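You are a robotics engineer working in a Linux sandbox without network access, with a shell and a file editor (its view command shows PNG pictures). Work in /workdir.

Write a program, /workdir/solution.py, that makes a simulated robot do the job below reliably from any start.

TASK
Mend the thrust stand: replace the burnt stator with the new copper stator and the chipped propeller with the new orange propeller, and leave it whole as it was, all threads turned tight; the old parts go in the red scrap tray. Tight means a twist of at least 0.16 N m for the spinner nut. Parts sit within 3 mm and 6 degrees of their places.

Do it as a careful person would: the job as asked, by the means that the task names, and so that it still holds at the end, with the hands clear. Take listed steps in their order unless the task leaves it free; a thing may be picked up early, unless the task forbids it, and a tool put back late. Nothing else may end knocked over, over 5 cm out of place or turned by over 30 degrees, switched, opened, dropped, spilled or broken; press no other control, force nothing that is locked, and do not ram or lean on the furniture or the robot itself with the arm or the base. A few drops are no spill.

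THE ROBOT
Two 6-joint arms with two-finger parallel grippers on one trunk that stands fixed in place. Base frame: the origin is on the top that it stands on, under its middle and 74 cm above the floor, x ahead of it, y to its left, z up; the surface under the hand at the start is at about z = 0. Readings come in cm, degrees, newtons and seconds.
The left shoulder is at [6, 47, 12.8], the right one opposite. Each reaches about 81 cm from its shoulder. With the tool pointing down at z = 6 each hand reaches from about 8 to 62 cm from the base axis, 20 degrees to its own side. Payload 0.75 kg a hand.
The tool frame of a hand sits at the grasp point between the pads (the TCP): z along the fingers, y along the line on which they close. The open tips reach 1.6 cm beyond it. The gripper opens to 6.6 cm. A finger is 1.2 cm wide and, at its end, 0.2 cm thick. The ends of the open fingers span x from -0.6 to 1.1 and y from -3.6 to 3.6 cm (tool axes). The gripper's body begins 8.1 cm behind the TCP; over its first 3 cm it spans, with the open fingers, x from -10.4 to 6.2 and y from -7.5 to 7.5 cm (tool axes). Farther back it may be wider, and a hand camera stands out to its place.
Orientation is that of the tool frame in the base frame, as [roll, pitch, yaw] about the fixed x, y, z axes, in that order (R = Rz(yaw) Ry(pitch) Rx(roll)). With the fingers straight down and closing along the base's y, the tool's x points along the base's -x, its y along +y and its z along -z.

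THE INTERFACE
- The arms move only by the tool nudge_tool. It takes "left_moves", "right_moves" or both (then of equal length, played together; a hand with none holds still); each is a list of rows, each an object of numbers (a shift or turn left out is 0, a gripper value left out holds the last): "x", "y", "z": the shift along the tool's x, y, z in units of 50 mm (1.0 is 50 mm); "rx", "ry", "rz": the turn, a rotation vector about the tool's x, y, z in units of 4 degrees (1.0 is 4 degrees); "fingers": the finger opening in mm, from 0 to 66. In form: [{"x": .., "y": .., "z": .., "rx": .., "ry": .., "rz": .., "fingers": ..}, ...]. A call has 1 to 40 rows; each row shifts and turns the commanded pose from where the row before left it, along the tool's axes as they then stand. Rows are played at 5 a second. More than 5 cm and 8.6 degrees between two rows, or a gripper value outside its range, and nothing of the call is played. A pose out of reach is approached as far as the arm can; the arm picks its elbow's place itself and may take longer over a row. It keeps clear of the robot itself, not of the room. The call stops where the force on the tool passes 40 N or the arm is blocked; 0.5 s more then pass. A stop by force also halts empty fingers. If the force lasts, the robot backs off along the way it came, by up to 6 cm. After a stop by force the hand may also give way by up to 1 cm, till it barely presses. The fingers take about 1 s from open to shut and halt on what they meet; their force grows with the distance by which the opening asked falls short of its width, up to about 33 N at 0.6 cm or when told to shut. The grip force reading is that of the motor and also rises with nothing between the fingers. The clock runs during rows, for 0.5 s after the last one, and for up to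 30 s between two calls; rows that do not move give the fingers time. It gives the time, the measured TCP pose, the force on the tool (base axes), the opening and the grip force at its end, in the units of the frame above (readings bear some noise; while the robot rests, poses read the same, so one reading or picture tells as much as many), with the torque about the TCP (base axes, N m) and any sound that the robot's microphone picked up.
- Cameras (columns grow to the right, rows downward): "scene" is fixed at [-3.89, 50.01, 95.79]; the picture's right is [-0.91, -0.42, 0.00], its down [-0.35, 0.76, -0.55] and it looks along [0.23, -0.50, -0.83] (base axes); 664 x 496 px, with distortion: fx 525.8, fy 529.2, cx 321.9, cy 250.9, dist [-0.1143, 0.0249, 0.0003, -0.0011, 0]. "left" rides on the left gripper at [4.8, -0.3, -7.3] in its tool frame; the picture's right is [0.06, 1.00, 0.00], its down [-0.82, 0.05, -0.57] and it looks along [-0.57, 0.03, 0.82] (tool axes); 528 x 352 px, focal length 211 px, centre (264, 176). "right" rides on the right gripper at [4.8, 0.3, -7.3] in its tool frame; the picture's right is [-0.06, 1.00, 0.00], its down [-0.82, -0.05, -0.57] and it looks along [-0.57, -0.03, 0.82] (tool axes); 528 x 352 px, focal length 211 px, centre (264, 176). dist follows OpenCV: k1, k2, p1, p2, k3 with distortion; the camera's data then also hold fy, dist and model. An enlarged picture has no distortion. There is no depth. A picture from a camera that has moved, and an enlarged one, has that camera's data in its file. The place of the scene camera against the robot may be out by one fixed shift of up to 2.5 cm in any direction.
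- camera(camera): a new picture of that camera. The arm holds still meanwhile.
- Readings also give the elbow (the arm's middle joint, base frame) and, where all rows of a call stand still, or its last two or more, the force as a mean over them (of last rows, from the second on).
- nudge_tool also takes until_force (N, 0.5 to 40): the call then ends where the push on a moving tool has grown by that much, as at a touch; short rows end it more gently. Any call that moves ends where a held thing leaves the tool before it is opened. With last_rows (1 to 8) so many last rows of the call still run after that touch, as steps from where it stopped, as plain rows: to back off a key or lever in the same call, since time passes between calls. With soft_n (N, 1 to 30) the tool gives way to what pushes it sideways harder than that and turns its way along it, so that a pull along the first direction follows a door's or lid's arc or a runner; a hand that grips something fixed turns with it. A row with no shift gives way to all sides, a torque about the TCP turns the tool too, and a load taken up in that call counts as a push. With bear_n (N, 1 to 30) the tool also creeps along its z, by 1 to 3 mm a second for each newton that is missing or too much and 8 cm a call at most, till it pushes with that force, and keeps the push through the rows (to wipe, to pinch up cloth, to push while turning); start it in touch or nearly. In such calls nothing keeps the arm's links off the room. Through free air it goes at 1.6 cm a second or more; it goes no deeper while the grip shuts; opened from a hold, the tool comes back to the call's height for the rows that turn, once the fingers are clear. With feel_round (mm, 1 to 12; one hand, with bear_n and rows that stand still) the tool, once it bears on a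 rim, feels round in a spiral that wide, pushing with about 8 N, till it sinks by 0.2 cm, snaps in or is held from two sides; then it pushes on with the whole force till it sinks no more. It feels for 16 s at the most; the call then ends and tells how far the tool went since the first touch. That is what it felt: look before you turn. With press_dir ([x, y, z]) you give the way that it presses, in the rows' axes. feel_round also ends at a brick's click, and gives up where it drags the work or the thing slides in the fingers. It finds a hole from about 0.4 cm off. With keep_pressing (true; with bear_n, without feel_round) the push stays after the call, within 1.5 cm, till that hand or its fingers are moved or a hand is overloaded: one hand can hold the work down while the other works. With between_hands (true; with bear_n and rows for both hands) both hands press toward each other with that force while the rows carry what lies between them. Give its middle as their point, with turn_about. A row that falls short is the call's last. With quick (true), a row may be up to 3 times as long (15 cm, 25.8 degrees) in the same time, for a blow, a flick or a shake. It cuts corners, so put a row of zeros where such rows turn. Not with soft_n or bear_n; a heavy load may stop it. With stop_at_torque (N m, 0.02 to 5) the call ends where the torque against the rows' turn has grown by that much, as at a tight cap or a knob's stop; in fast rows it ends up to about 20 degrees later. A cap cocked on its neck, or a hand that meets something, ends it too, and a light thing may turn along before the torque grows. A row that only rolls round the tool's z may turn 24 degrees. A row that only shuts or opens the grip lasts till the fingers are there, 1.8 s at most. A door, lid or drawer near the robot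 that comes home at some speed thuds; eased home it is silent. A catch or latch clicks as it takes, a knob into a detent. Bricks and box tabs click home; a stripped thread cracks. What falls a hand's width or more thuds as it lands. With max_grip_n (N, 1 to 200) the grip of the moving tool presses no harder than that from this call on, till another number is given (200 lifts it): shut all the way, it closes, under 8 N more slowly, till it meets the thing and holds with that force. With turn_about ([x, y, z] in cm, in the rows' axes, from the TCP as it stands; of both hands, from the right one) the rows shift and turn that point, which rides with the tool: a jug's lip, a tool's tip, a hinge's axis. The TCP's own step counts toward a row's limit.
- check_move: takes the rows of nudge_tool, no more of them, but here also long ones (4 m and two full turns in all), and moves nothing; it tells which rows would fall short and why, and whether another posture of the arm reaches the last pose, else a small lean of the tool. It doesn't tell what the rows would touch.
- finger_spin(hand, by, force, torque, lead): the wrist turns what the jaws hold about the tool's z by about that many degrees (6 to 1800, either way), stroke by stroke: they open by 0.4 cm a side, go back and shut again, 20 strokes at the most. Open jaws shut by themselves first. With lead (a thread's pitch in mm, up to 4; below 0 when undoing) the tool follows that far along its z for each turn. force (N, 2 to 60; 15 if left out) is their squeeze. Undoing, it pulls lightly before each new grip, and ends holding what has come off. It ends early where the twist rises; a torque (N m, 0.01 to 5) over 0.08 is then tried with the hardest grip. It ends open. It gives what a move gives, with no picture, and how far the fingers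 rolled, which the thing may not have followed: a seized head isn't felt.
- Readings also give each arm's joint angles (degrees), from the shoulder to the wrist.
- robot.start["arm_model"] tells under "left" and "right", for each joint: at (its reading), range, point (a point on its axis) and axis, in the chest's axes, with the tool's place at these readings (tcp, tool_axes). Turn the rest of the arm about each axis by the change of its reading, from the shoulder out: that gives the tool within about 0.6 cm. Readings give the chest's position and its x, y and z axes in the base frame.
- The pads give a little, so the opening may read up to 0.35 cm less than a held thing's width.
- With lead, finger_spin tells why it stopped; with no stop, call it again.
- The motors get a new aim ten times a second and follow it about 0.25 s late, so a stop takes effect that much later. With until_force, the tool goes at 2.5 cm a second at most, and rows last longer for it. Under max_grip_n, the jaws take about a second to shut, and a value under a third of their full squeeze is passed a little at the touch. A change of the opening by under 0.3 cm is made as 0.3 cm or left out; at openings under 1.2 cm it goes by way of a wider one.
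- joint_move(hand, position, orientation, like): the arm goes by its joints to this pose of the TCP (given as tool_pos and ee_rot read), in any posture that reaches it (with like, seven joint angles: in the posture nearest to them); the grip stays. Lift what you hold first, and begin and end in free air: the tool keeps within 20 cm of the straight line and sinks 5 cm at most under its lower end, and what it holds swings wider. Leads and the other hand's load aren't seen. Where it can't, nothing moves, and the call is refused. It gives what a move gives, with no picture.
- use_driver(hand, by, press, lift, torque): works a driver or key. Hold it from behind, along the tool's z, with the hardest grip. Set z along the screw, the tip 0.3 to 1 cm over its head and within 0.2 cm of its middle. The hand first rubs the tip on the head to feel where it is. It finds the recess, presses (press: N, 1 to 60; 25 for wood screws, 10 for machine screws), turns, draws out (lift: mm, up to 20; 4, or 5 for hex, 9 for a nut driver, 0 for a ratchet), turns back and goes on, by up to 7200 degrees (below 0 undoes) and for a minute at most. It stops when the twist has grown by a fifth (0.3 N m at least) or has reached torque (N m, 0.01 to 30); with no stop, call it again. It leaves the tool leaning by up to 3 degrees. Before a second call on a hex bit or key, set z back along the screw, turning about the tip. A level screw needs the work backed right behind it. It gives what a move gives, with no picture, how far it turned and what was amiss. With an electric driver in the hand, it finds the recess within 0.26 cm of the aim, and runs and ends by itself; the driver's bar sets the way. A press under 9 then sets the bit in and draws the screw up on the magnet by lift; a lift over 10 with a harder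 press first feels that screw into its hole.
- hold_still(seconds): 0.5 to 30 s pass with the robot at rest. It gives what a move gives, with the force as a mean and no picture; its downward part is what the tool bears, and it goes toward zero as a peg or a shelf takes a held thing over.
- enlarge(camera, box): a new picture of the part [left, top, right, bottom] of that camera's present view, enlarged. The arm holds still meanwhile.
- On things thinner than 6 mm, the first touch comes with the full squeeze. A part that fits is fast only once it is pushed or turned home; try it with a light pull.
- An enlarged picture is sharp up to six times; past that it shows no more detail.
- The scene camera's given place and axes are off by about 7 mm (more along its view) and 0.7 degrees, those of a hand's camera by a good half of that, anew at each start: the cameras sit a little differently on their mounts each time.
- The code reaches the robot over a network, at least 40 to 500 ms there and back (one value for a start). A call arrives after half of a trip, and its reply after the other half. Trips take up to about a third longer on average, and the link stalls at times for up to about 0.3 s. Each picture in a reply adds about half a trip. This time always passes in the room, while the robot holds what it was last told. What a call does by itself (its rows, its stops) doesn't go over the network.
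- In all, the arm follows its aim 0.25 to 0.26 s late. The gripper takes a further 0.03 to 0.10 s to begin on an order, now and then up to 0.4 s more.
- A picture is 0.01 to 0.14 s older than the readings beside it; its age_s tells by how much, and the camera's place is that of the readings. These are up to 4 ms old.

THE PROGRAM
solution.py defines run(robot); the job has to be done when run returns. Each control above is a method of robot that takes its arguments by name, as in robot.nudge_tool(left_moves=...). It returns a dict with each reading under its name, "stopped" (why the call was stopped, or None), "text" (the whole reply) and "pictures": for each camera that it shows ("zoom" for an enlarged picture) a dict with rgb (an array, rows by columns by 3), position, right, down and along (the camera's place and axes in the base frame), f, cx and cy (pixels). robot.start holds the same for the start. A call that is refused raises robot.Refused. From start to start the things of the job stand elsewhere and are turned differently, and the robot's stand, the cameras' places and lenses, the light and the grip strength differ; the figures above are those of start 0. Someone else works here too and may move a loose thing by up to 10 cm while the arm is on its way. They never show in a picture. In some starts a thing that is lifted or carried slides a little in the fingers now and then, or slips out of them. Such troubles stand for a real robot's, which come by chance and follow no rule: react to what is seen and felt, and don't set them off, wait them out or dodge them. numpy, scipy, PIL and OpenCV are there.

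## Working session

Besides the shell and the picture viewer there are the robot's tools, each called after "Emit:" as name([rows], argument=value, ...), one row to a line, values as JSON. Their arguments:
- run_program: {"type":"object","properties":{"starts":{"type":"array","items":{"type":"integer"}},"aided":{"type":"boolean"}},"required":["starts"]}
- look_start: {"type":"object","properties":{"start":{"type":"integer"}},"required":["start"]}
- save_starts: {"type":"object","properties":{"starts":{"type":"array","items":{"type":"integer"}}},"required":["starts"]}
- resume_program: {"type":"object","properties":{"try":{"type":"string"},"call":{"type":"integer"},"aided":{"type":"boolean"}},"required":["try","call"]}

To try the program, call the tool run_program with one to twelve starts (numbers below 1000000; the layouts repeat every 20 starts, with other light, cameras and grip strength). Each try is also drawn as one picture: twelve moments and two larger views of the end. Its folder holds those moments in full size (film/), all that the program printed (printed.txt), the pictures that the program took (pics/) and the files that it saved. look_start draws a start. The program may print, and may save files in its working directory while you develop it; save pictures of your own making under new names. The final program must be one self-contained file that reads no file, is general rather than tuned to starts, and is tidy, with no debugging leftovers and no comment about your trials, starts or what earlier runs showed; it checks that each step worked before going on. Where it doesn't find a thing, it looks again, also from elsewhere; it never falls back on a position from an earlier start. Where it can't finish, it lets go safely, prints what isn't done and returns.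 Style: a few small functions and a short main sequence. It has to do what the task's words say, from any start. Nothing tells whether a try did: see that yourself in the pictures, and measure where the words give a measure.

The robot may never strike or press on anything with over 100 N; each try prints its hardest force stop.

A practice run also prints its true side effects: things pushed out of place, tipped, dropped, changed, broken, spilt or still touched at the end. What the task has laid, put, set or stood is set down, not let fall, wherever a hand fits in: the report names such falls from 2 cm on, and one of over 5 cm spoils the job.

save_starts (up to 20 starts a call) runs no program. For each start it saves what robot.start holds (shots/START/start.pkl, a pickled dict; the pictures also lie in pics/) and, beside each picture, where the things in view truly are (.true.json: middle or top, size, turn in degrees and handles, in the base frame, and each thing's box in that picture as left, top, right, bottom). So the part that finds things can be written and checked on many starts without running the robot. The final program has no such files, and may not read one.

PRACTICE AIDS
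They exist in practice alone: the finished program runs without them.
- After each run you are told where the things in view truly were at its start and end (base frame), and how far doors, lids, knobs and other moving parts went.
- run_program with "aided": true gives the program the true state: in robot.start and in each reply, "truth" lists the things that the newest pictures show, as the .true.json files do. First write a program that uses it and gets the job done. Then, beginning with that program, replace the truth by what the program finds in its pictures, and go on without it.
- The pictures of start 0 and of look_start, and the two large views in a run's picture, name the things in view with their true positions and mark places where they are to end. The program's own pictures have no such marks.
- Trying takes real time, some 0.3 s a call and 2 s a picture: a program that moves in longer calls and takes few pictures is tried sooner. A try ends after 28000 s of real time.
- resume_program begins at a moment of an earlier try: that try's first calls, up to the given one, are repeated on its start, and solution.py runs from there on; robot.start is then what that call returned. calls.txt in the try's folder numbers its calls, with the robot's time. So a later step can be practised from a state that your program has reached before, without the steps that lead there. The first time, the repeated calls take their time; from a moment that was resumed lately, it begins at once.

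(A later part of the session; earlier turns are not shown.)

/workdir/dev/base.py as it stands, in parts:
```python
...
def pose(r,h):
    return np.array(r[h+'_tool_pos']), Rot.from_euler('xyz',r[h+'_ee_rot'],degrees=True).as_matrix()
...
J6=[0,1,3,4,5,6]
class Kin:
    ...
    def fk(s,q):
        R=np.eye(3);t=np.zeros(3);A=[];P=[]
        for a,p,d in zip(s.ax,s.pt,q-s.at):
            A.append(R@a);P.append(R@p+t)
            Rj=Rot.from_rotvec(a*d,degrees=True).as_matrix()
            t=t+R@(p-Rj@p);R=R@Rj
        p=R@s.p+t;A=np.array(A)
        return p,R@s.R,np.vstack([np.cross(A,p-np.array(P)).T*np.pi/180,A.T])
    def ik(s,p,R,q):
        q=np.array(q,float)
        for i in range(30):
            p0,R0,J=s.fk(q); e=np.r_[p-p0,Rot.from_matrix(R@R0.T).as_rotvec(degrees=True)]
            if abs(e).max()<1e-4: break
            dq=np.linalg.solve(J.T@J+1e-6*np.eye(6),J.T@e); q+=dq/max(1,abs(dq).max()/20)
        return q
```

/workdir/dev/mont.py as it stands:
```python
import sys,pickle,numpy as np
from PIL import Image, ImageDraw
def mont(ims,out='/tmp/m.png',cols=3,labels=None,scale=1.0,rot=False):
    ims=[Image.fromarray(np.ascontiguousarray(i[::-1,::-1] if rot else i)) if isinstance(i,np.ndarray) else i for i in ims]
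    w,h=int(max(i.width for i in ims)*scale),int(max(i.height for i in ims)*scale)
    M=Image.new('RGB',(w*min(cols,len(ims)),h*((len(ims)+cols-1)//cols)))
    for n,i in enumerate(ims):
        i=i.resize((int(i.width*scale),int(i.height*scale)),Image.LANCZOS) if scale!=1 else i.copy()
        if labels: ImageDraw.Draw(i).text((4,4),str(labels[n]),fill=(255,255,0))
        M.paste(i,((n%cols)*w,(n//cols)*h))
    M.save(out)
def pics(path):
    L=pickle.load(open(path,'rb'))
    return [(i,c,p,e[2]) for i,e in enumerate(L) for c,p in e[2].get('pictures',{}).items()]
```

Emit:
run_program(starts=[0,5,10,14,16,7], aided=true)

```text
start 0: the program ran to its end; ended at 106 s after 103 calls; force stops 0; side effects: none; picture: runs/005_start0/film.png
truly, at the start (base frame, cm): new copper stator middle [15.0, -18.6, 1.2], turned 33.0 degrees; motor bell middle [30.0, -8.0, 8.5], turned -90.0 degrees; knurled drive hub middle [30.0, -8.0, 10.7], turned -90.0 degrees; new orange propeller middle [32.9, -29.7, 0.6], turned -126.0 degrees; red prop washer middle [30.0, -8.0, 12.8], turned -90.0 degrees; spinner nut middle [30.0, -8.0, 14.9], turned -90.0 degrees; burnt stator middle [30.0, -8.0, 7.8], turned -90.0 degrees; chipped propeller middle [30.0, -8.0, 11.9], turned -90.0 degrees; red scrap tray top [38.4, 26.3, 0.4], turned -89.0 degrees; red scrap tray middle [38.4, 26.3, 1.5], turned -89.0 degrees; thrust stand leaflet middle [60.5, -1.8, 13.3], turned -87.0 degrees
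truly, at the end (base frame, cm): new copper stator middle [15.0, -18.6, 1.2], turned 33.0 degrees; motor bell middle [30.0, -8.0, 8.5], turned -90.0 degrees; knurled drive hub middle [30.0, -8.0, 10.7], turned -90.0 degrees; new orange propeller middle [32.9, -29.7, 0.6], turned -126.0 degrees; red prop washer middle [30.0, -8.0, 12.8], turned -90.0 degrees; spinner nut middle [30.0, -8.0, 14.9], turned -90.0 degrees; burnt stator middle [30.0, -8.0, 7.8], turned -90.0 degrees; chipped propeller middle [30.0, -8.0, 11.9], turned -90.0 degrees; red scrap tray top [38.4, 26.3, 0.4], turned -89.0 degrees; thrust stand leaflet middle [60.5, -1.8, 13.3], turned -87.0 degrees; red scrap tray middle [38.4, 26.3, 1.5], turned -89.0 degrees

start 5: the program ran to its end; ended at 119 s after 103 calls; force stops 0; side effects: none; picture: runs/005_start5/film.png
truly, at the start (base frame, cm): new copper stator middle [16.3, -36.5, 1.2], turned -48.0 degrees; motor bell middle [30.0, -8.0, 8.5], turned -90.0 degrees; knurled drive hub middle [30.0, -8.0, 10.7], turned -90.0 degrees; new orange propeller middle [29.2, -25.9, 0.6], turned 162.0 degrees; red prop washer middle [30.0, -8.0, 12.8], turned -90.0 degrees; spinner nut middle [30.0, -8.0, 14.9], turned -90.0 degrees; burnt stator middle [30.0, -8.0, 7.8], turned -90.0 degrees; chipped propeller middle [30.0, -8.0, 11.9], turned -90.0 degrees; red scrap tray top [36.0, 22.4, 0.4], turned -90.0 degrees; thrust stand leaflet middle [58.0, -9.7, 13.3], turned -96.0 degrees; red scrap tray middle [36.0, 22.4, 1.5], turned -90.0 degrees
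truly, at the end (base frame, cm): new copper stator middle [16.3, -36.5, 1.2], turned -48.0 degrees; motor bell middle [30.0, -8.0, 8.5], turned -90.0 degrees; knurled drive hub middle [30.0, -8.0, 10.7], turned -90.0 degrees; new orange propeller middle [29.2, -25.9, 0.6], turned 162.0 degrees; red prop washer middle [30.0, -8.0, 12.8], turned -90.0 degrees; spinner nut middle [30.0, -8.0, 14.9], turned -90.0 degrees; burnt stator middle [30.0, -8.0, 7.8], turned -90.0 degrees; chipped propeller middle [30.0, -8.0, 11.9], turned -90.0 degrees; red scrap tray top [36.0, 22.4, 0.4], turned -90.0 degrees; thrust stand leaflet middle [58.0, -9.7, 13.3], turned -96.0 degrees; red scrap tray middle [36.0, 22.4, 1.5], turned -90.0 degrees

start 10: the program ran to its end; ended at 88 s after 103 calls; force stops 0; side effects: none; picture: runs/005_start10/film.png
truly, at the start (base frame, cm): new copper stator middle [15.7, -11.7, 1.2], turned -22.0 degrees; motor bell middle [30.0, -8.0, 8.5], turned -90.0 degrees; knurled drive hub middle [30.0, -8.0, 10.7], turned -90.0 degrees; new orange propeller middle [40.4, -37.2, 0.6], turned 168.0 degrees; red prop washer middle [30.0, -8.0, 12.8], turned -90.0 degrees; spinner nut middle [30.0, -8.0, 14.9], turned -90.0 degrees; burnt stator middle [30.0, -8.0, 7.8], turned -90.0 degrees; chipped propeller middle [30.0, -8.0, 11.9], turned -90.0 degrees; red scrap tray top [26.4, 26.2, 0.4], turned -91.0 degrees; red scrap tray middle [26.4, 26.2, 1.5], turned -91.0 degrees; thrust stand leaflet middle [63.4, -3.7, 13.3], turned -89.0 degrees
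truly, at the end (base frame, cm): new copper stator middle [15.7, -11.7, 1.2], turned -22.0 degrees; motor bell middle [30.0, -8.0, 8.5], turned -90.0 degrees; knurled drive hub middle [30.0, -8.0, 10.7], turned -90.0 degrees; new orange propeller middle [40.4, -37.2, 0.6], turned 168.0 degrees; red prop washer middle [30.0, -8.0, 12.8], turned -90.0 degrees; spinner nut middle [30.0, -8.0, 14.9], turned -90.0 degrees; burnt stator middle [30.0, -8.0, 7.8], turned -90.0 degrees; chipped propeller middle [30.0, -8.0, 11.9], turned -90.0 degrees; red scrap tray top [26.4, 26.2, 0.4], turned -91.0 degrees; red scrap tray middle [26.4, 26.2, 1.5], turned -91.0 degrees; thrust stand leaflet middle [63.4, -3.7, 13.3], turned -89.0 degrees

start 14: the program ran to its end; ended at 85 s after 103 calls; force stops 0; side effects: none; picture: runs/005_start14/film.png
truly, at the start (base frame, cm): new copper stator middle [25.3, -18.8, 1.2], turned 27.0 degrees; motor bell middle [30.0, -3.0, 8.5], turned -90.0 degrees; knurled drive hub middle [30.0, -3.0, 10.7], turned -90.0 degrees; new orange propeller middle [20.1, -41.0, 0.6], turned 73.0 degrees; red prop washer middle [30.0, -3.0, 12.8], turned -90.0 degrees; spinner nut middle [30.0, -3.0, 14.9], turned -90.0 degrees; burnt stator middle [30.0, -3.0, 7.8], turned -90.0 degrees; chipped propeller middle [30.0, -3.0, 11.9], turned -90.0 degrees; red scrap tray top [38.1, 28.8, 0.4], turned -86.0 degrees; red scrap tray middle [38.1, 28.8, 1.5], turned -86.0 degrees; thrust stand leaflet middle [59.0, -14.7, 13.3], turned -79.0 degrees
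truly, at the end (base frame, cm): new copper stator middle [25.3, -18.8, 1.2], turned 27.0 degrees; motor bell middle [30.0, -3.0, 8.5], turned -90.0 degrees; knurled drive hub middle [30.0, -3.0, 10.7], turned -90.0 degrees; new orange propeller middle [20.1, -41.0, 0.6], turned 73.0 degrees; red prop washer middle [30.0, -3.0, 12.8], turned -90.0 degrees; spinner nut middle [30.0, -3.0, 14.9], turned -90.0 degrees; burnt stator middle [30.0, -3.0, 7.8], turned -90.0 degrees; chipped propeller middle [30.0, -3.0, 11.9], turned -90.0 degrees; red scrap tray top [38.1, 28.8, 0.4], turned -86.0 degrees; thrust stand leaflet middle [59.0, -14.7, 13.3], turned -79.0 degrees; red scrap tray middle [38.1, 28.8, 1.5], turned -86.0 degrees

start 16: the program ran to its end; ended at 101 s after 103 calls; force stops 0; side effects: none; picture: runs/005_start16/film.png
truly, at the start (base frame, cm): new copper stator middle [14.2, -27.2, 1.2], turned 12.0 degrees; motor bell middle [30.0, -3.0, 8.5], turned -90.0 degrees; knurled drive hub middle [30.0, -3.0, 10.7], turned -90.0 degrees; new orange propeller middle [33.0, -26.1, 0.6], turned 3.0 degrees; red prop washer middle [30.0, -3.0, 12.8], turned -90.0 degrees; spinner nut middle [30.0, -3.0, 14.9], turned -90.0 degrees; burnt stator middle [30.0, -3.0, 7.8], turned -90.0 degrees; chipped propeller middle [30.0, -3.0, 11.9], turned -90.0 degrees; red scrap tray top [33.7, 26.5, 0.4], turned -115.0 degrees; red scrap tray middle [33.7, 26.5, 1.5], turned -115.0 degrees; thrust stand leaflet middle [64.3, -8.0, 13.3], turned -91.0 degrees
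truly, at the end (base frame, cm): new copper stator middle [14.2, -27.2, 1.2], turned 12.0 degrees; motor bell middle [30.0, -3.0, 8.5], turned -90.0 degrees; knurled drive hub middle [30.0, -3.0, 10.7], turned -90.0 degrees; new orange propeller middle [33.0, -26.1, 0.6], turned 3.0 degrees; red prop washer middle [30.0, -3.0, 12.8], turned -90.0 degrees; spinner nut middle [30.0, -3.0, 14.9], turned -90.0 degrees; burnt stator middle [30.0, -3.0, 7.8], turned -90.0 degrees; chipped propeller middle [30.0, -3.0, 11.9], turned -90.0 degrees; red scrap tray top [33.7, 26.5, 0.4], turned -115.0 degrees; red scrap tray middle [33.7, 26.5, 1.5], turned -115.0 degrees; thrust stand leaflet middle [64.3, -8.0, 13.3], turned -91.0 degrees

start 7: the program ran to its end; ended at 116 s after 103 calls; force stops 0; side effects: none; picture: runs/005_start7/film.png
truly, at the start (base frame, cm): new copper stator middle [14.3, -24.5, 1.2], turned 68.0 degrees; motor bell middle [35.0, -8.0, 8.5], turned -90.0 degrees; knurled drive hub middle [35.0, -8.0, 10.7], turned -90.0 degrees; new orange propeller middle [44.9, -20.8, 0.6], turned 80.0 degrees; red prop washer middle [35.0, -8.0, 12.8], turned -90.0 degrees; spinner nut middle [35.0, -8.0, 14.9], turned -90.0 degrees; burnt stator middle [35.0, -8.0, 7.8], turned -90.0 degrees; chipped propeller middle [35.0, -8.0, 11.9], turned -90.0 degrees; red scrap tray top [35.3, 26.2, 0.4], turned -89.0 degrees; red scrap tray middle [35.3, 26.2, 1.5], turned -89.0 degrees
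truly, at the end (base frame, cm): new copper stator middle [14.3, -24.5, 1.2], turned 68.0 degrees; motor bell middle [35.0, -8.0, 8.5], turned -90.0 degrees; knurled drive hub middle [35.0, -8.0, 10.7], turned -90.0 degrees; new orange propeller middle [44.9, -20.8, 0.6], turned 80.0 degrees; red prop washer middle [35.0, -8.0, 12.8], turned -90.0 degrees; spinner nut middle [35.0, -8.0, 14.9], turned -90.0 degrees; burnt stator middle [35.0, -8.0, 7.8], turned -90.0 degrees; chipped propeller middle [35.0, -8.0, 11.9], turned -90.0 degrees; red scrap tray top [35.3, 26.2, 0.4], turned -89.0 degrees; red scrap tray middle [35.3, 26.2, 1.5], turned -89.0 degrees; thrust stand leaflet middle [67.6, -7.6, 13.3], turned -98.0 degrees
```

```bash
cd /workdir; ls -la --time-style=full-iso runs/005_start*/log.pkl; cat > dev/an1.py <<'EOF'
import sys; sys.path.insert(0,'/workdir/dev')
from base import *
np.set_printoptions(suppress=True,linewidth=200,precision=2,floatmode='fixed',sign=' ')
L=pickle.load(open(sys.argv[1],'rb')); K=Kin(L[0][2],'right')
for name,k,r,c in L:
    if name in('nudge_tool','hold_still'):
        p,R=pose(r,'right'); cp,cR=c['right']; qr=np.array(r['right_joint angles'])[J6]
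        q=K.ik(p,R,qr); qc=K.ik(cp,cR,qr); J=K.fk(q)[2]
        tau=(J[:3]*180/np.pi/100).T@r['right_force']+J[3:].T@r['right_moment']
        print(qc,qc-q,tau,'%.2f'%abs(q-qr).max())
EOF
python3 dev/an1.py runs/005_start0/log.pkl
```

```text
-rw-r--r-- 1 agent agent 23644351 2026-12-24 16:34:58.615941435 +0000 runs/005_start0/log.pkl
-rw-r--r-- 1 agent agent 23643998 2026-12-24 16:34:33.795942549 +0000 runs/005_start10/log.pkl
-rw-r--r-- 1 agent agent 23644856 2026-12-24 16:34:31.495942652 +0000 runs/005_start14/log.pkl
-rw-r--r-- 1 agent agent 23644951 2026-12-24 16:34:55.691941566 +0000 runs/005_start16/log.pkl
-rw-r--r-- 1 agent agent 23643274 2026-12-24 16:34:54.079941638 +0000 runs/005_start5/log.pkl
-rw-r--r-- 1 agent agent 23643691 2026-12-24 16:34:54.667941612 +0000 runs/005_start7/log.pkl
[  49.63    6.29   65.03    0.04  108.71   49.60] [-0.01 -0.48  0.62  0.02 -0.78 -0.10] [ 0.05 -0.22 -0.55 -0.00 -0.34  0.01] 0.06
[ 58.38  20.20  63.92   0.04  95.90  58.34] [ 0.12  0.16 -0.03  0.08 -1.03  0.03] [-0.17  0.98  2.94 -0.06  2.14 -0.01] 0.07
[  58.38   23.79   46.50    0.04  109.74   58.35] [ 0.10  0.26 -0.58  0.04 -0.12 -0.08] [-0.39  1.39  3.19 -0.10  2.31 -0.01] 0.06
[ 65.21  14.26  68.92   0.04  96.83  65.17] [ 0.12 -2.00  1.16  0.08 -1.00  0.04] [-0.19 -0.27 -2.69 -0.07 -2.01 -0.00] 0.06
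[ 52.24   6.29  83.71   0.04  90.03  52.19] [-0.44 -1.49  0.71  0.07 -0.80 -0.53] [ 0.16 -0.45 -2.91  0.09 -1.79 -0.00] 0.11
[ 51.33  17.98  67.30   0.04  94.75  51.29] [-0.07  0.48 -0.81  0.09 -0.10 -0.16] [ 0.21  0.98  2.98  0.09  1.84  0.00] 0.06
[61.10 -5.31 97.71  0.02 87.64 31.05] [ 0.23 -1.12  0.78  0.30 -0.90 -0.28] [-0.10 -0.22 -2.33 -0.10 -1.30 -0.02] 0.07
[ 82.43   8.13  95.15 -20.51  74.95  87.46] [ 0.25  0.86 -1.00 -0.25 -0.66  0.62] [-0.36  0.72  2.84  0.41  1.81 -0.01] 0.06
[ 67.68  12.53  71.40   0.04  96.09  67.64] [-0.22  0.65 -0.97  0.58  0.23 -0.37] [ 0.15  0.75  2.81  0.06  1.75  0.02] 0.07
[ 58.39  20.24  63.88  -0.02  95.93 -31.65] [-0.25 -0.06  0.24  0.33 -0.92 -0.71] [-0.29  1.25  3.09 -0.15  1.86  0.05] 0.09
[ 50.39   3.28  87.57  -0.03  89.19 -39.65] [ 0.05 -1.41  1.10  0.20 -1.34 -0.07] [-0.03 -0.31 -2.47 -0.07 -1.49  0.01] 0.07
[ 40.05  -6.36 112.84  17.29  61.50 -56.68] [-0.42 -0.75  0.66  0.63 -1.21 -0.68] [-0.05 -0.11 -2.01  0.22 -1.19 -0.03] 0.07
[ 58.38  20.20  63.92   0.04  95.90  58.34] [ 0.12  0.09 -0.11  0.32 -0.48  0.35] [-0.26  0.90  2.96 -0.15  1.97  0.00] 0.14
[  58.39   20.18   63.96    0.04   95.84  118.35] [-0.02 -0.19  0.62  0.24 -1.24 -0.10] [-0.13  0.60  1.93 -0.11  1.40 -0.02] 0.05
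[  49.05   36.20   39.79   16.81  116.46   54.89] [-0.15  0.40 -0.43  0.21 -0.06 -0.51] [ 1.15  1.60  3.14 -0.08  2.38  0.07] 0.02
[ 58.38  20.20  63.92   0.04  95.90  58.34] [ 0.25 -1.77  0.84 -0.23 -0.98  0.14] [-0.51 -0.23 -3.16 -0.12 -2.55 -0.02] 0.08
[ 59.46  19.01  65.75   0.04  95.27  59.42] [ 0.15 -1.65  0.77  0.07 -0.81 -0.03] [-0.22 -0.62 -3.01 -0.05 -2.11 -0.03] 0.08
[ 59.55  19.16  65.60   0.19  95.42  59.57] [ 0.02 -1.32  0.17  0.22 -0.39 -0.10] [ 0.57 -0.96 -3.52  0.30 -2.36  0.01] 0.09
[ 59.64  19.31  65.45   0.34  95.57  59.72] [ 0.00 -1.23  0.14  0.34 -0.66  0.04] [ 0.26  1.26  0.65  0.10 -0.29 -0.04] 0.09
[ 59.73  19.46  65.30   0.49  95.72  59.87] [ 0.04 -0.98 -0.13  0.22 -0.42  0.12] [-0.29  1.31  1.33 -0.18  0.30  0.00] 0.13
[ 59.82  19.61  65.15   0.64  95.87  60.02] [ 0.09 -0.84 -0.21  0.37 -0.34  0.22] [-0.28  0.55  0.03 -0.17 -0.27 -0.02] 0.06
[ 59.91  19.76  65.00   0.79  96.02  60.17] [ 0.04 -0.68 -0.04  0.37 -0.70 -0.28] [-0.30  1.40  2.27 -0.19  1.04 -0.01] 0.06
[ 60.00  19.91  64.85   0.94  96.17  60.32] [ 0.03 -0.53 -0.12  0.51 -0.61 -0.23] [-0.02  0.88  1.49 -0.07  0.72 -0.01] 0.05
[ 60.09  20.06  64.70   1.09  96.32  60.47] [-0.01 -0.38 -0.20  0.61 -0.45 -0.21] [-0.49  0.16  0.58 -0.26  0.39 -0.01] 0.03
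[ 60.18  20.21  64.55   1.24  96.47  60.62] [-0.00 -0.21 -0.38  0.31 -0.31 -0.19] [ 0.10  0.01  0.62 -0.02  0.48  0.02] 0.08
[ 60.09  20.06  64.70   1.09  96.32  60.47] [-0.07 -0.37 -0.13  0.07 -0.60 -0.33] [-0.23  1.31  2.79 -0.20  1.54  0.04] 0.07
[ 60.00  19.91  64.85   0.94  96.17  60.32] [-0.13 -0.51  0.05 -0.04 -0.66 -0.45] [ 0.00 -0.31 -0.68  0.05 -0.30  0.03] 0.09
[ 59.91  19.76  65.00   0.79  96.02  60.17] [-0.11 -0.70  0.27 -0.19 -0.83 -0.48] [ 0.09  0.48  0.57  0.06  0.30  0.03] 0.05
[ 59.82  19.61  65.15   0.64  95.87  60.02] [-0.15 -0.82  0.39  0.24 -0.78 -0.54] [-0.18 -0.07 -1.07  0.00 -0.77 -0.00] 0.05
[ 59.73  19.46  65.30   0.49  95.72  59.87] [-0.24 -0.97  0.54  0.09 -0.93 -0.69] [ 0.35 -0.33 -1.56  0.21 -1.03 -0.01] 0.05
[ 59.64  19.31  65.45   0.34  95.57  59.72] [-0.28 -1.09  0.52  0.12 -0.62 -0.27] [ 0.29 -0.44 -2.00  0.16 -1.40  0.02] 0.03
[ 59.55  19.16  65.60   0.19  95.42  59.57] [-0.12 -1.20  0.61 -0.03 -0.75 -0.26] [-0.09 -0.04 -1.45 -0.01 -1.27  0.02] 0.05
[ 59.46  19.01  65.75   0.04  95.27  59.42] [-0.19 -1.37  0.58 -0.00 -0.60 -0.28] [-0.03 -1.02 -2.97  0.04 -1.84  0.03] 0.07
[59.37 18.86 65.90 -0.11 95.12 59.27] [-0.09 -1.51  0.68 -0.15 -0.71 -0.24] [ 0.00  0.04 -1.75  0.04 -1.51  0.02] 0.04
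[59.28 18.71 66.05 -0.26 94.97 59.12] [-0.14 -1.60  0.52 -0.11 -0.73 -0.34] [ 0.09 -0.24 -2.91  0.04 -2.28 -0.00] 0.08
[59.19 18.56 66.20 -0.41 94.82 58.97] [-0.02 -1.72  0.64 -0.25 -0.89 -0.28] [ 0.20 -0.40 -2.45  0.15 -1.76  0.05] 0.06
[59.10 18.41 66.35 -0.56 94.67 58.82] [-0.13 -1.70  0.62  0.08 -0.86 -0.42] [-0.07 -0.41 -2.92 -0.01 -2.16 -0.02] 0.07
[59.01 18.26 66.50 -0.71 94.52 58.67] [-0.19 -1.80  0.69 -0.07 -0.98 -0.54] [ 0.24 -0.80 -2.59  0.15 -1.70 -0.00] 0.11
[58.92 18.11 66.65 -0.86 94.37 58.52] [-0.18 -1.86  0.77  0.22 -0.90 -0.56] [ 0.26 -0.22 -2.82  0.19 -2.15  0.02] 0.08
[58.83 17.96 66.80 -1.01 94.22 58.37] [-0.25 -1.80  0.64  0.07 -0.98 -0.68] [ 0.04 -0.84 -3.13  0.03 -2.06  0.03] 0.06
[58.74 17.81 66.95 -1.16 94.07 58.22] [-0.17 -1.60  0.42 -0.08 -0.50 -0.17] [ 0.17 -1.03 -3.17  0.06 -2.00 -0.00] 0.03
[58.83 17.96 66.80 -1.01 94.22 58.37] [-0.06 -1.42  0.18  0.07 -0.30  0.00] [ 0.31 -0.85 -3.11  0.13 -2.06 -0.03] 0.03
[58.92 18.11 66.65 -0.86 94.37 58.52] [ 0.05 -1.25  0.04  0.21 -0.54  0.17] [-0.11  1.14  0.98 -0.07  0.08 -0.02] 0.06
[59.01 18.26 66.50 -0.71 94.52 58.67] [ 0.11 -1.08 -0.04  0.41 -0.56  0.29] [-0.17  1.64  1.99 -0.06  0.67 -0.01] 0.06
[59.10 18.41 66.35 -0.56 94.67 58.82] [ 0.14 -0.86 -0.20  0.28 -0.41 -0.13] [-0.13  1.22  1.41 -0.11  0.40 -0.02] 0.05
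[59.19 18.56 66.20 -0.41 94.82 58.97] [ 0.10 -0.67 -0.36  0.37 -0.22 -0.21] [-0.14  0.40  0.50 -0.15  0.13 -0.06] 0.08
[59.28 18.71 66.05 -0.26 94.97 59.12] [ 0.14 -0.53  0.28  0.35 -0.94 -0.02] [-0.18  1.15  2.26 -0.14  1.15 -0.02] 0.07
[59.37 18.86 65.90 -0.11 95.12 59.27] [ 0.04 -0.45  0.30  0.50 -0.89 -0.06] [-0.06  0.76  1.58 -0.08  0.89  0.00] 0.10
[ 59.46  19.01  65.75   0.04  95.27  59.42] [-0.01 -0.22  0.07  0.51 -0.70 -0.06] [-0.15  0.33  1.21 -0.10  0.87  0.01] 0.12
[ 59.55  19.16  65.60   0.19  95.42  59.57] [-0.04 -0.08 -0.07  0.56 -0.39 -0.04] [-0.22 -0.55 -0.79 -0.16 -0.22 -0.00] 0.09
[ 59.64  19.31  65.45   0.34  95.57  59.72] [ 0.04  0.07 -0.23  0.31 -0.35  0.06] [-0.07  1.09  2.01 -0.09  0.97  0.00] 0.08
[ 59.73  19.46  65.30   0.49  95.72  59.87] [ 0.10  0.22 -0.33  0.37 -0.29  0.18] [ 0.09  0.95  2.59 -0.03  1.63  0.00] 0.08
[ 59.82  19.61  65.15   0.64  95.87  60.02] [ 0.05  0.18 -0.04  0.47 -0.53 -0.32] [-0.33  1.48  3.17 -0.19  1.78  0.01] 0.07
[ 59.91  19.76  65.00   0.79  96.02  60.17] [-0.07  0.19 -0.04  0.67 -0.48 -0.37] [ 0.18  1.03  2.86  0.01  1.76  0.00] 0.06
[ 60.00  19.91  64.85   0.94  96.17  60.32] [-0.03  0.35 -0.20  0.46 -0.30 -0.31] [-0.43  0.26  1.90 -0.19  1.43 -0.03] 0.05
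[ 60.09  20.06  64.70   1.09  96.32  60.47] [-0.13  0.45 -0.26  0.60 -0.19 -0.35] [-0.06  0.64  1.83 -0.06  1.20  0.00] 0.04
[ 60.18  20.21  64.55   1.24  96.47  60.62] [-0.03  0.23 -0.24  0.42 -0.48 -0.22] [ 0.12  0.93  2.76 -0.03  1.71 -0.03] 0.09
[ 59.82  19.61  65.15   0.64  95.87  60.02] [-0.27 -0.47  0.58  0.04 -0.97 -0.68] [ 0.05 -0.58 -1.11  0.12 -0.49  0.01] 0.07
[ 59.46  19.01  65.75   0.04  95.27  59.42] [-0.29 -1.05  0.77  0.12 -0.92 -0.27] [ 0.14 -0.62 -2.43  0.12 -1.62  0.01] 0.08
[59.10 18.41 66.35 -0.56 94.67 58.82] [-0.08 -1.66  0.64 -0.19 -0.85 -0.28] [ 0.32 -1.03 -3.42  0.20 -2.22  0.03] 0.03
[ 59.82  19.61  65.15   0.64  95.87  60.02] [ 0.22 -0.21 -0.38  0.30 -0.49  0.34] [-0.28  0.83  2.38 -0.19  1.44  0.00] 0.04
[59.10 18.41 66.35 -0.56 94.67 58.82] [-0.32 -1.41  0.42  0.12 -0.81 -0.50] [-0.05 -1.01 -3.24  0.01 -2.09  0.01] 0.09
[ 59.46  19.01  65.75   0.04  95.27  59.42] [ 0.07 -0.71 -0.35  0.23 -0.31  0.09] [-0.03  0.83  0.57 -0.03 -0.13  0.02] 0.20
[ 59.46  19.01  65.75   0.04  95.27  59.42] [ 0.03 -0.74 -0.17  0.23 -0.46  0.06] [-0.30  0.79  0.43 -0.19 -0.11  0.00] 0.06
[ 59.46  19.01  65.75   0.04  95.27  59.42] [ 0.06 -0.66 -0.13  0.18 -0.49  0.08] [-0.12  0.05 -0.35 -0.09 -0.39  0.01] 0.08
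```

```bash
cd /workdir; cat > dev/vis.py <<'EOF'
import sys; sys.path.insert(0,'/workdir/dev')
from base import *
import cv2
from scipy.optimize import least_squares
np.set_printoptions(suppress=True,linewidth=200,precision=2,floatmode='fixed',sign=' ')
def cam_of(p):
    return np.array(p['position']), Rot.from_matrix(np.array([p['right'],p['down'],p['along']]).T).as_matrix()
def proj(p,c,P):
    d=(P-c[0])@c[1]
    return np.stack([p['cx']-0.5+p['f']*d[...,0]/d[...,2],p['cy']-0.5+p['f']*d[...,1]/d[...,2]],-1)
def upd(c,x):
    return c[0]+x[:3], Rot.from_rotvec(x[3:6],degrees=True).as_matrix()@c[1]
def sample(img,uv):
    return cv2.remap(img,uv[...,0].astype(np.float32),uv[...,1].astype(np.float32),cv2.INTER_CUBIC,borderMode=cv2.BORDER_CONSTANT,borderValue=np.nan)
def blue(c): return np.log((c[...,2]+8)/(c[...,0]+8))
def search(img,uv,n,w,test):
    s=np.arange(-w-3,w+3.01,0.5)
    pr=sample(img,uv[:,None]+n[:,None]*s[None,:,None])
    ins,out=pr[:,:-12],pr[:,12:]
    g=pr[:,7:-5]-pr[:,5:-7]
    d=out-ins; d/=np.linalg.norm(d,axis=-1,keepdims=True)+1e-6
    g=np.nan_to_num((g*d).sum(-1))
    sc=g*test(ins,out)
    k=np.clip(sc.argmax(1),1,sc.shape[1]-2); i=np.arange(len(k))
    a,b,c=g[i,k-1],g[i,k],g[i,k+1]
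    ok=(sc[i,k]>8)&(b>=a)&(b>=c)
    t=s[6+k]+0.25*(a-c)/np.minimum(a-2*b+c,-1e-6)
    return uv+n*t[:,None],ok
def plate_pts(m,c,n=40):
    x0,x1,y0,y1,h=m; P=[];N=[]; t=np.linspace(0.03,0.97,n)
    for ax,v,sg in((0,x0,-1),(0,x1,1),(1,y0,-1),(1,y1,1)):
        p=np.zeros((n,3)); p[:,ax]=v; p[:,1-ax]=(y0+(y1-y0)*t) if ax==0 else (x0+(x1-x0)*t)
        p[:,2]=0 if (c[0][ax]-v)*sg>0 else h
        q=np.zeros((n,3)); q[:,ax]=sg; P.append(p);N.append(q)
    return np.vstack(P),np.vstack(N)
def circ(r,z,n=60):
    a=np.arange(n)*2*np.pi/n; N=np.stack([np.cos(a),np.sin(a),0*a],1)
    return N*r+[0,0,z],N
def normals(p,c,P,N):
    T=np.cross([0,0,1.],N); uv=proj(p,c,P); t=proj(p,c,P+0.01*T)-uv; n=np.stack([t[:,1],-t[:,0]],1); n/=np.linalg.norm(n,axis=1,keepdims=True)
    return uv,n*np.sign(((proj(p,c,P+0.01*N)-uv)*n).sum(1))[:,None]
isplate=lambda i,o:(blue(i)>0.45)&(blue(o)<0.1)&(o[...,0]>i[...,0]+25)&(abs(np.log((o[...,0]+8)/(o[...,1]+8)))<0.3)
green=lambda c:np.log((c[...,1]+8)/(c[...,0]+8))
isgreen=lambda i,o:(green(i)>0.6)&(i[...,1]>i[...,2])&~((green(o)>0.45)&(o[...,1]>o[...,2]))
EOF
cat > dev/bundle.py <<'EOF'
from vis import *
from mont import *
from scipy.sparse import lil_matrix
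D=[]
for s,S in((0,[30,-8,0]),(5,[30,-8,0]),(10,[30,-8,0]),(14,[30,-3,0])):
    for i,cn,p,r in pics(f'/workdir/runs/005_start{s}/log.pkl')[3:17]:
        c=cam_of(p); D.append(dict(p=p,c=(c[0]-S,c[1]),c0=(c[0]-S,c[1]),img=p['rgb'].astype(np.float32),s=s,i=i))
m=np.array([-6.5,6.,-11,11,0.8]); 
def obs(d,w):
    O=[]
    for (P,N),t in((plate_pts(m,d['c']),isplate),(circ(2.6,10.1),isgreen)):
        uv,n=normals(d['p'],d['c'],P,N); q,ok=search(d['img'],uv,n,w,t); O.append((q,n,ok))
    return O
def res(d,c,m,O,rb=2.6):
    return np.concatenate([(((proj(d['p'],c,P)-q)*n).sum(1))[ok] for (P,N),(q,n,ok) in zip((plate_pts(m,d['c']),circ(rb,10.1)),O)])
for it,w in enumerate((25,15,8,4,3,2,2)):
    OO=[obs(d,w) for d in D]
    def F(x):
        return np.concatenate([np.r_[res(d,upd(d['c'],x[5+6*k:11+6*k]),x[:5],O),(d['c'][0]+x[5+6*k:8+6*k]-d['c0'][0])*(3 if it<3 else 0.2),x[8+6*k:11+6*k]*0.01] for k,(d,O) in enumerate(zip(D,OO))])
    ns=[sum(o[2].sum() for o in O)+6 for O in OO]; Sp=lil_matrix((sum(ns),5+6*len(D))); a=0
    for k,n in enumerate(ns): Sp[a:a+n,:5]=1;Sp[a:a+n,5+6*k:11+6*k]=1;a+=n
    r=least_squares(F,np.r_[m,np.zeros(6*len(D))],jac_sparsity=Sp,loss='soft_l1',f_scale=w/6,max_nfev=25,x_scale='jac')
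    m=r.x[:5]
    for k,d in enumerate(D): d['c']=upd(d['c'],r.x[5+6*k:11+6*k])
    print(w,m,np.median(abs(r.fun)),flush=True)
for d,O in zip(D,OO): print(d['s'],d['i'],d['c0'][0],d['c'][0]-d['c0'][0],Rot.from_matrix(d['c'][1]@d['c0'][1].T).as_rotvec(degrees=True),O[0][2].sum(),O[1][2].sum(),'%.2f'%np.median(abs(res(d,d['c'],m,O))))
ims=[]
for d,O in list(zip(D,OO))[:12]:
    im=d['p']['rgb'].copy()
    for q,n,ok in O:
        for u in q[ok]: cv2.circle(im,tuple(np.int32(u+.5)),1,(255,255,0),-1)
    ims.append(im)
mont(ims)
EOF
cd dev; time python3 bundle.py
```

```text
25 [ -6.64   7.57 -11.35  11.67   0.10] 0.5840777271751596
15 [ -6.28   6.92 -10.61  10.76   0.78] 0.3263359810549582
8 [ -6.38   6.84 -10.59  10.78   0.58] 0.20928222882821312
4 [ -6.46   6.79 -10.64  10.74   0.61] 0.1483821678639852
3 [ -6.49   6.76 -10.66  10.73   0.59] 0.1324543208481139
2 [ -6.54   6.68 -10.65  10.67   0.67] 0.11590533285588539
2 [ -6.55   6.67 -10.65  10.66   0.68] 0.1130372281075763
0 4 [-4.68  0.09 35.35] [-1.55  0.55  0.26] [ 1.53 -2.80  0.25] 127 26 0.13
0 6 [-10.41   0.67  30.51] [-1.10  0.65  0.32] [ 1.57 -1.58  0.44] 89 33 0.10
0 8 [-4.61 -7.29 28.76] [-1.19  0.45  0.28] [ 1.00 -2.52  0.64] 99 32 0.16
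0 10 [-0.86 -3.92 29.34] [-1.26  0.37  0.21] [ 1.19 -2.81  0.44] 77 27 0.13
0 12 [-11.99 -12.04  29.16] [-0.66  0.42  0.82] [ 0.94 -1.15  0.52] 77 31 0.10
0 14 [-18.85  -0.38  21.31] [-1.74  0.46  0.15] [ 1.92 -1.00  1.82] 82 29 0.11
0 16 [-12.79   0.00  31.35] [-1.30  0.58  0.33] [ 1.71 -1.75  0.44] 88 31 0.11
0 18 [-0.35 -4.91 29.52] [-0.70  0.31  0.31] [ 1.26 -2.62  0.47] 91 33 0.11
0 20 [  0.09 -14.65  29.05] [-0.46  0.24  0.55] [ 0.60 -2.59  0.56] 137 32 0.14
0 22 [ -0.22 -18.99  21.10] [-0.35 -0.21  0.41] [ 0.05 -2.93  0.04] 102 29 0.10
0 24 [-4.60  0.06 29.38] [-1.47  0.47  0.17] [ 1.48 -2.75  0.52] 97 26 0.11
0 26 [-2.03  4.21 29.50] [-1.42  1.11  0.39] [ 1.25 -2.78  0.44] 93 33 0.10
0 28 [  0.97   0.21  30.64] [-1.23  0.52  0.21] [ 1.18 -2.64 -0.53] 112 45 0.12
0 30 [-4.38  0.51 28.47] [-1.42  0.52  0.16] [ 1.45 -2.76  0.50] 97 28 0.12
5 4 [-4.68  0.33 35.48] [ 0.20 -0.89  0.50] [-2.26  2.09  4.96] 132 27 0.11
5 6 [-10.52   0.94  30.22] [ 0.30 -0.84  0.39] [-2.52  2.17  4.68] 78 27 0.12
5 8 [-4.58 -7.06 28.48] [ 0.38 -0.80  0.53] [-2.16  2.79  4.67] 105 32 0.19
5 10 [-0.89 -3.56 29.41] [ 0.37 -0.89  0.49] [-2.00  2.51  4.79] 87 35 0.14
5 12 [-11.92 -11.56  28.93] [ 0.14 -1.72  1.29] [-1.50  2.22  4.80] 63 21 0.11
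5 14 [-18.93   0.15  21.36] [ 0.59 -0.98  0.12] [-4.74  1.53  3.27] 96 34 0.11
5 16 [-12.95   0.28  31.48] [ 0.94 -0.71  0.61] [-2.91  3.14  4.70] 81 29 0.12
5 18 [-0.42 -4.80 29.66] [ 0.72 -0.86  0.57] [-2.74  2.12  4.74] 101 33 0.11
5 20 [ -0.01 -14.31  28.92] [ 0.57 -0.90  0.61] [-2.45  2.37  4.72] 125 33 0.14
5 22 [ -0.15 -18.65  21.06] [ 0.35 -0.87  0.27] [-1.79  0.71  4.84] 94 14 0.10
5 24 [-4.63  0.28 29.54] [ 0.26 -0.89  0.40] [-2.24  2.14  4.75] 109 27 0.13
5 26 [-2.05  4.32 29.52] [ 0.28 -0.62  0.23] [-2.04  2.09  4.79] 82 32 0.08
5 28 [  0.99   0.33  30.83] [ 0.61 -0.97  0.69] [-0.13  2.39  5.39] 115 38 0.15
5 30 [-4.37  0.83 28.22] [ 0.34 -0.88  0.38] [-2.14  2.32  4.78] 100 26 0.11
10 4 [-4.80  0.02 35.52] [-0.39  0.32  0.44] [-1.85 -2.15 -0.95] 95 26 0.12
10 6 [-10.29   0.45  30.56] [-0.39  0.34  0.33] [-1.98 -2.45 -0.49] 79 29 0.11
10 8 [-4.41 -7.58 29.06] [ 1.61 -5.54  1.46] [ 8.64  1.89  3.18] 60 14 0.35
10 10 [-0.81 -4.08 29.62] [-0.24  0.21  0.41] [-2.21 -1.98 -0.48] 73 17 0.12
10 12 [-11.96 -12.05  29.12] [-2.17 -2.46  1.17] [ 2.38 -5.28 -0.11] 82 19 0.23
10 14 [-19.13  -0.42  21.48] [-0.21  0.12  0.37] [-1.10 -2.10  0.11] 93 30 0.11
10 16 [-13.00  -0.03  31.55] [-0.19  0.37  0.34] [-1.98 -2.20 -0.54] 83 28 0.08
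10 18 [-0.36 -5.06 29.65] [-0.09  0.03  0.73] [-1.77 -1.79 -0.62] 79 32 0.13
10 20 [ -0.12 -14.75  29.05] [ 0.02  0.29  0.96] [-2.59 -1.54 -0.32] 86 32 0.15
10 22 [ -0.11 -19.19  21.10] [-0.52  0.95  2.53] [-7.75 -0.52 -1.16] 26 18 0.12
10 24 [-4.62 -0.12 29.62] [-0.34  0.23  0.33] [-1.97 -2.20 -0.55] 63 25 0.11
10 26 [-2.01  3.96 29.55] [-0.13  0.53  0.29] [-2.43 -1.84 -0.50] 74 32 0.11
10 28 [  1.00   0.09  30.85] [-0.09  0.46  0.41] [-2.52 -1.82 -0.69] 111 44 0.14
10 30 [-4.41  0.40 28.52] [-0.28  0.31  0.34] [-2.01 -2.10 -0.40] 72 26 0.12
14 4 [-4.60 -0.15 34.28] [-0.18 -0.42  0.19] [-2.17  0.50  1.79] 116 26 0.12
14 6 [-10.58   0.39  28.83] [ 0.64 -0.09  0.48] [-2.44  1.71  1.64] 79 32 0.15
14 8 [-4.73 -7.43 27.03] [-0.00 -0.36  0.33] [-1.95  0.72  1.70] 102 32 0.11
14 10 [-1.04 -4.18 27.89] [ 0.10 -0.30  0.35] [-1.99  0.86  1.75] 76 27 0.10
14 12 [-12.09 -12.11  27.64] [-0.63 -1.98  1.04] [ 0.56 -0.31  1.66] 68 25 0.13
14 14 [-19.21  -0.27  19.89] [ 0.23 -0.38 -0.02] [-2.97 -0.03  0.87] 93 17 0.08
14 16 [-13.03  -0.14  29.98] [ 0.57 -0.20  0.49] [-2.44  1.42  1.67] 86 33 0.13
14 18 [-0.49 -5.18 28.05] [ 0.44 -0.49  0.52] [-2.21  1.06  1.69] 86 31 0.10
14 20 [ -0.17 -14.51  27.35] [ 0.43 -0.50  0.60] [-2.29  1.33  1.63] 106 31 0.12
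14 22 [ -0.29 -18.94  19.54] [ 0.35 -1.80 -0.30] [ 0.69  0.40  3.01] 45 7 0.10
14 24 [-4.95 -0.26 28.10] [-0.01 -0.29  0.26] [-2.08  0.48  1.68] 97 26 0.10
14 26 [-2.29  3.83 28.07] [ 0.21  0.10  0.07] [-2.47  0.71  1.61] 75 31 0.10
14 28 [  0.52   0.53  28.48] [ 0.06 -0.59  0.45] [-1.14  0.36  2.24] 116 44 0.11
14 30 [-5.03  1.24 26.34] [ 0.06 -0.23  0.21] [-2.21  0.70  1.67] 75 30 0.11/workdir/dev/vis.py:43: RuntimeWarning: invalid value encountered in log
  green=lambda c:np.log((c[...,1]+8)/(c[...,0]+8))
/workdir/dev/vis.py:15: RuntimeWarning: invalid value encountered in log
  def blue(c): return np.log((c[...,2]+8)/(c[...,0]+8))
/workdir/dev/vis.py:42: RuntimeWarning: invalid value encountered in log
  isplate=lambda i,o:(blue(i)>0.45)&(blue(o)<0.1)&(o[...,0]>i[...,0]+25)&(abs(np.log((o[...,0]+8)/(o[...,1]+8)))<0.3)

real	0m19.776s
user	0m19.339s
sys	0m0.396s
```

```bash
cd /workdir/dev; sed -i 's/^    return cv2.remap(img,\(.*\)cv2.INTER_CUBIC/    return cv2.remap(img,\1cv2.INTER_LINEAR/' vis.py; cat > poses.py <<'EOF'
from vis import *
from mont import *
m=np.array([-6.6,6.6,-10.6,10.6,0.7])
def fit(p,c,ws=(25,15,8,4,2,2),prior=0.05):
    img=p['rgb'].astype(np.float32); c0=c
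    for w in ws:
        O=[]
        for (P,N),t in((plate_pts(m,c,60),isplate),(circ(2.6,10.1),isgreen)):
            uv,n=normals(p,c,P,N); q,ok=search(img,uv,n,w,t); O.append((P[ok],q[ok],n[ok]))
        P,q,n=[np.vstack(a) for a in zip(*O)]
        F=lambda x:np.r_[((proj(p,upd(c,x),P)-q)*n).sum(1),(c[0]+x[:3]-c0[0])*w*prior*3,x[3:]*0.01]
        r=least_squares(F,np.zeros(6),loss='cauchy',f_scale=w/5); c=upd(c,r.x)
    return c,r.jac.T@r.jac,np.median(abs(r.fun)),len(P)
if __name__=='__main__':
  out={}
  for s,S in((0,[30,-8,0]),(5,[30,-8,0]),(10,[30,-8,0]),(14,[30,-3,0]),(16,[30,-3,0]),(7,[35,-8,0])):
    D=[];corr=None
    for i,cn,p,r in pics(f'/workdir/runs/005_start{s}/log.pkl')[3:]:
        c=cam_of(p); c=(c[0]-S,c[1])
        if corr is None:
            c1=fit(p,c,prior=.2)[0]; c1=fit(p,c1,(4,2,2))[0]; corr=np.r_[c1[0]-c[0],Rot.from_matrix(c1[1]@c[1].T).as_rotvec(degrees=True)]
        c1=fit(p,upd(c,corr),(10,5,3))[0]
        c1,H,e,n=fit(p,c1,(2,2),0.01)
        D.append(dict(i=i,c=(c1[0]+S,c1[1]),c0=cam_of(p),H=H,e=e,n=n,r={k:v for k,v in r.items() if k!='pictures'}))
    out[s]=(D,{k:v for k,v in pickle.load(open(f'/workdir/runs/005_start{s}/log.pkl','rb'))[0][2].items() if k!='pictures'})
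  pickle.dump(out,open('poses.pkl','wb'))
  print(list(D[0]['r']))
  for d in out[5][0]:
    print(d['i'],d['c0'][0],d['c'][0]-d['c0'][0],Rot.from_matrix(d['c'][1]@d['c0'][1].T).as_rotvec(degrees=True),'%.2f'%d['e'],d['n'],np.sqrt(np.diag(np.linalg.inv(d['H'])))*0.2)
EOF
python3 poses.py; cat > an2.py <<'EOF'
from vis import *
for s in (0,5,10,14,16,7):
    L=pickle.load(open(f'/workdir/runs/005_start{s}/log.pkl','rb')); K=Kin(L[0][2],'right'); E=[]
    for name,k,r,c in L[31:]:
        if name in('nudge_tool','hold_still'):
            p,R=pose(r,'right'); cp,cR=c['right']; qr=np.array(r['right_joint angles'])[J6]
            E.append(K.ik(cp,cR,qr)-K.ik(p,R,qr))
    E=np.array(E); print(s,(E.max(0)-E.min(0))/2,(E.max(0)+E.min(0))/2)
EOF
python3 an2.py
```

```text
['stopped', 'text', 'taken', 'truth', 'real']
4 [25.32 -7.67 35.48] [ 0.31 -0.86  0.40] [-2.31  2.34  4.95] 0.12 222 [ 0.02  0.03  0.01  0.04  0.04  0.03]
6 [19.48 -7.06 30.22] [ 0.41 -0.84  0.29] [-2.53  2.45  4.69] 0.15 141 [ 0.04  0.02  0.02  0.04  0.08  0.04]
8 [ 25.42 -15.06  28.48] [ 0.56 -0.70  0.51] [-2.33  3.23  4.75] 0.14 189 [ 0.02  0.02  0.01  0.04  0.04  0.02]
10 [ 29.11 -11.56  29.41] [ 0.41 -0.89  0.37] [-1.96  2.65  4.82] 0.14 164 [ 0.02  0.02  0.01  0.03  0.04  0.04]
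12 [ 18.08 -19.56  28.93] [ 1.13 -0.71  1.15] [-3.15  4.12  4.79] 0.11 126 [ 0.05  0.04  0.02  0.07  0.08  0.06]
14 [11.07 -7.85 21.36] [ 0.68 -0.67  0.82] [-4.83  2.61  3.18] 0.22 138 [ 0.02  0.04  0.03  0.08  0.06  0.05]
16 [17.05 -7.72 31.48] [ 0.54 -0.77  0.34] [-2.85  2.45  4.72] 0.10 149 [ 0.05  0.03  0.02  0.05  0.10  0.04]
18 [ 29.58 -12.80  29.66] [ 0.83 -0.79  0.57] [-2.90  2.46  4.76] 0.14 186 [ 0.02  0.02  0.01  0.04  0.03  0.03]
20 [ 29.99 -22.31  28.92] [ 0.66 -0.80  0.59] [-2.54  2.65  4.73] 0.15 216 [ 0.02  0.03  0.02  0.07  0.04  0.04]
22 [ 29.85 -26.65  21.06] [ 0.40 -0.79  0.28] [-1.87  0.96  4.87] 0.08 155 [ 0.03  0.03  0.03  0.08  0.06  0.03]
24 [25.37 -7.72 29.54] [ 0.35 -0.87  0.33] [-2.28  2.39  4.78] 0.14 189 [ 0.02  0.02  0.01  0.03  0.03  0.02]
26 [27.95 -3.68 29.52] [ 0.38 -0.66  0.24] [-1.90  2.39  4.78] 0.07 153 [ 0.01  0.02  0.02  0.05  0.03  0.03]
28 [30.99 -7.67 30.83] [ 0.73 -0.96  0.60] [-0.11  2.73  5.42] 0.21 210 [ 0.02  0.02  0.01  0.05  0.04  0.03]
30 [25.63 -7.17 28.22] [ 0.42 -0.86  0.33] [-2.19  2.59  4.78] 0.16 178 [ 0.01  0.02  0.01  0.04  0.03  0.02]
32 [24.58 -7.19 28.26] [ 0.39 -0.85  0.34] [-2.25  2.50  4.76] 0.14 168 [ 0.01  0.02  0.01  0.03  0.03  0.03]
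35 [24.42 -7.12 28.32] [ 0.41 -0.85  0.33] [-2.25  2.54  4.74] 0.14 167 [ 0.02  0.02  0.01  0.03  0.03  0.03]
38 [24.18 -7.11 28.45] [ 0.37 -0.88  0.32] [-2.18  2.47  4.77] 0.12 168 [ 0.01  0.02  0.01  0.03  0.03  0.03]
41 [23.95 -6.96 28.58] [ 0.35 -0.89  0.33] [-2.19  2.40  4.80] 0.15 169 [ 0.02  0.02  0.01  0.04  0.03  0.03]
44 [23.85 -6.88 28.87] [ 0.36 -0.89  0.34] [-2.16  2.34  4.85] 0.13 166 [ 0.02  0.02  0.01  0.03  0.03  0.03]
47 [23.89 -6.88 28.95] [ 0.34 -0.88  0.33] [-2.16  2.39  4.88] 0.13 171 [ 0.02  0.02  0.01  0.03  0.03  0.03]
50 [24.00 -6.93 28.77] [ 0.38 -0.85  0.32] [-2.22  2.39  4.82] 0.10 170 [ 0.01  0.02  0.01  0.03  0.03  0.03]
53 [24.18 -6.99 28.66] [ 0.37 -0.88  0.32] [-2.24  2.39  4.81] 0.15 169 [ 0.02  0.02  0.01  0.03  0.03  0.03]
56 [24.34 -7.17 28.65] [ 0.40 -0.90  0.32] [-2.19  2.46  4.78] 0.13 170 [ 0.01  0.02  0.01  0.03  0.03  0.03]
59 [24.51 -7.26 28.52] [ 0.39 -0.84  0.30] [-2.29  2.48  4.75] 0.12 170 [ 0.01  0.02  0.01  0.03  0.03  0.03]
62 [24.74 -7.37 28.36] [ 0.37 -0.86  0.34] [-2.32  2.49  4.68] 0.16 172 [ 0.01  0.02  0.01  0.03  0.03  0.03]
65 [24.83 -7.50 28.36] [ 0.38 -0.88  0.32] [-2.28  2.53  4.74] 0.13 178 [ 0.01  0.02  0.01  0.03  0.03  0.02]
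68 [24.99 -7.79 28.46] [ 0.37 -0.87  0.31] [-2.41  2.51  4.69] 0.13 177 [ 0.01  0.02  0.01  0.03  0.03  0.02]
71 [24.95 -7.84 28.53] [ 0.38 -0.87  0.30] [-2.38  2.48  4.70] 0.15 174 [ 0.01  0.02  0.01  0.03  0.03  0.03]
74 [24.80 -7.79 28.78] [ 0.37 -0.86  0.33] [-2.41  2.47  4.80] 0.14 176 [ 0.01  0.02  0.01  0.03  0.03  0.02]
77 [24.57 -7.65 28.87] [ 0.35 -0.88  0.31] [-2.35  2.41  4.76] 0.14 178 [ 0.02  0.02  0.01  0.03  0.03  0.03]
80 [24.40 -7.58 29.08] [ 0.37 -0.89  0.32] [-2.31  2.41  4.73] 0.13 172 [ 0.01  0.02  0.01  0.03  0.03  0.03]
83 [24.17 -7.46 29.14] [ 0.38 -0.89  0.33] [-2.26  2.40  4.78] 0.14 171 [ 0.02  0.02  0.01  0.03  0.03  0.03]
86 [23.97 -7.36 29.35] [ 0.36 -0.88  0.33] [-2.22  2.33  4.84] 0.13 173 [ 0.02  0.02  0.01  0.04  0.03  0.03]
89 [23.90 -7.25 29.37] [ 0.32 -0.88  0.34] [-2.29  2.30  4.77] 0.15 171 [ 0.02  0.02  0.01  0.04  0.03  0.03]
92 [23.73 -7.05 29.36] [ 0.35 -0.86  0.32] [-2.24  2.31  4.72] 0.10 170 [ 0.02  0.02  0.01  0.03  0.03  0.03]
95 [24.18 -7.21 28.85] [ 0.36 -0.86  0.32] [-2.31  2.45  4.74] 0.14 169 [ 0.01  0.02  0.01  0.03  0.03  0.03]
98 [24.10 -7.27 29.21] [ 0.38 -0.88  0.33] [-2.24  2.39  4.79] 0.14 174 [ 0.02  0.02  0.01  0.03  0.03  0.03]
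101 [24.53 -7.48 28.88] [ 0.37 -0.87  0.33] [-2.29  2.43  4.75] 0.14 172 [ 0.01  0.02  0.01  0.03  0.03  0.03]
0 [ 0.27  1.15  0.58  0.46  0.40  0.51] [-0.05 -0.70  0.20  0.21 -0.58 -0.17]
5 [ 0.28  1.38  0.77  0.40  0.57  0.56] [-0.05 -0.82  0.31  0.07 -0.50 -0.37]
10 [ 0.29  1.18  0.71  0.40  0.56  0.49] [ 0.03 -0.45  0.05  0.07 -0.60  0.00]
14 [ 0.29  1.23  0.90  0.34  0.66  0.54] [-1.42 -0.39 -3.86  2.31  2.54 -7.25]
16 [ 0.27  1.25  0.83  0.47  0.55  0.51] [-1.28  0.31 -4.99  2.08  3.31 -6.77]
7 [ 0.31  1.02  0.71  0.42  0.56  0.43] [ -2.26  -0.97  -0.03   3.51  -0.01 -11.23]
```

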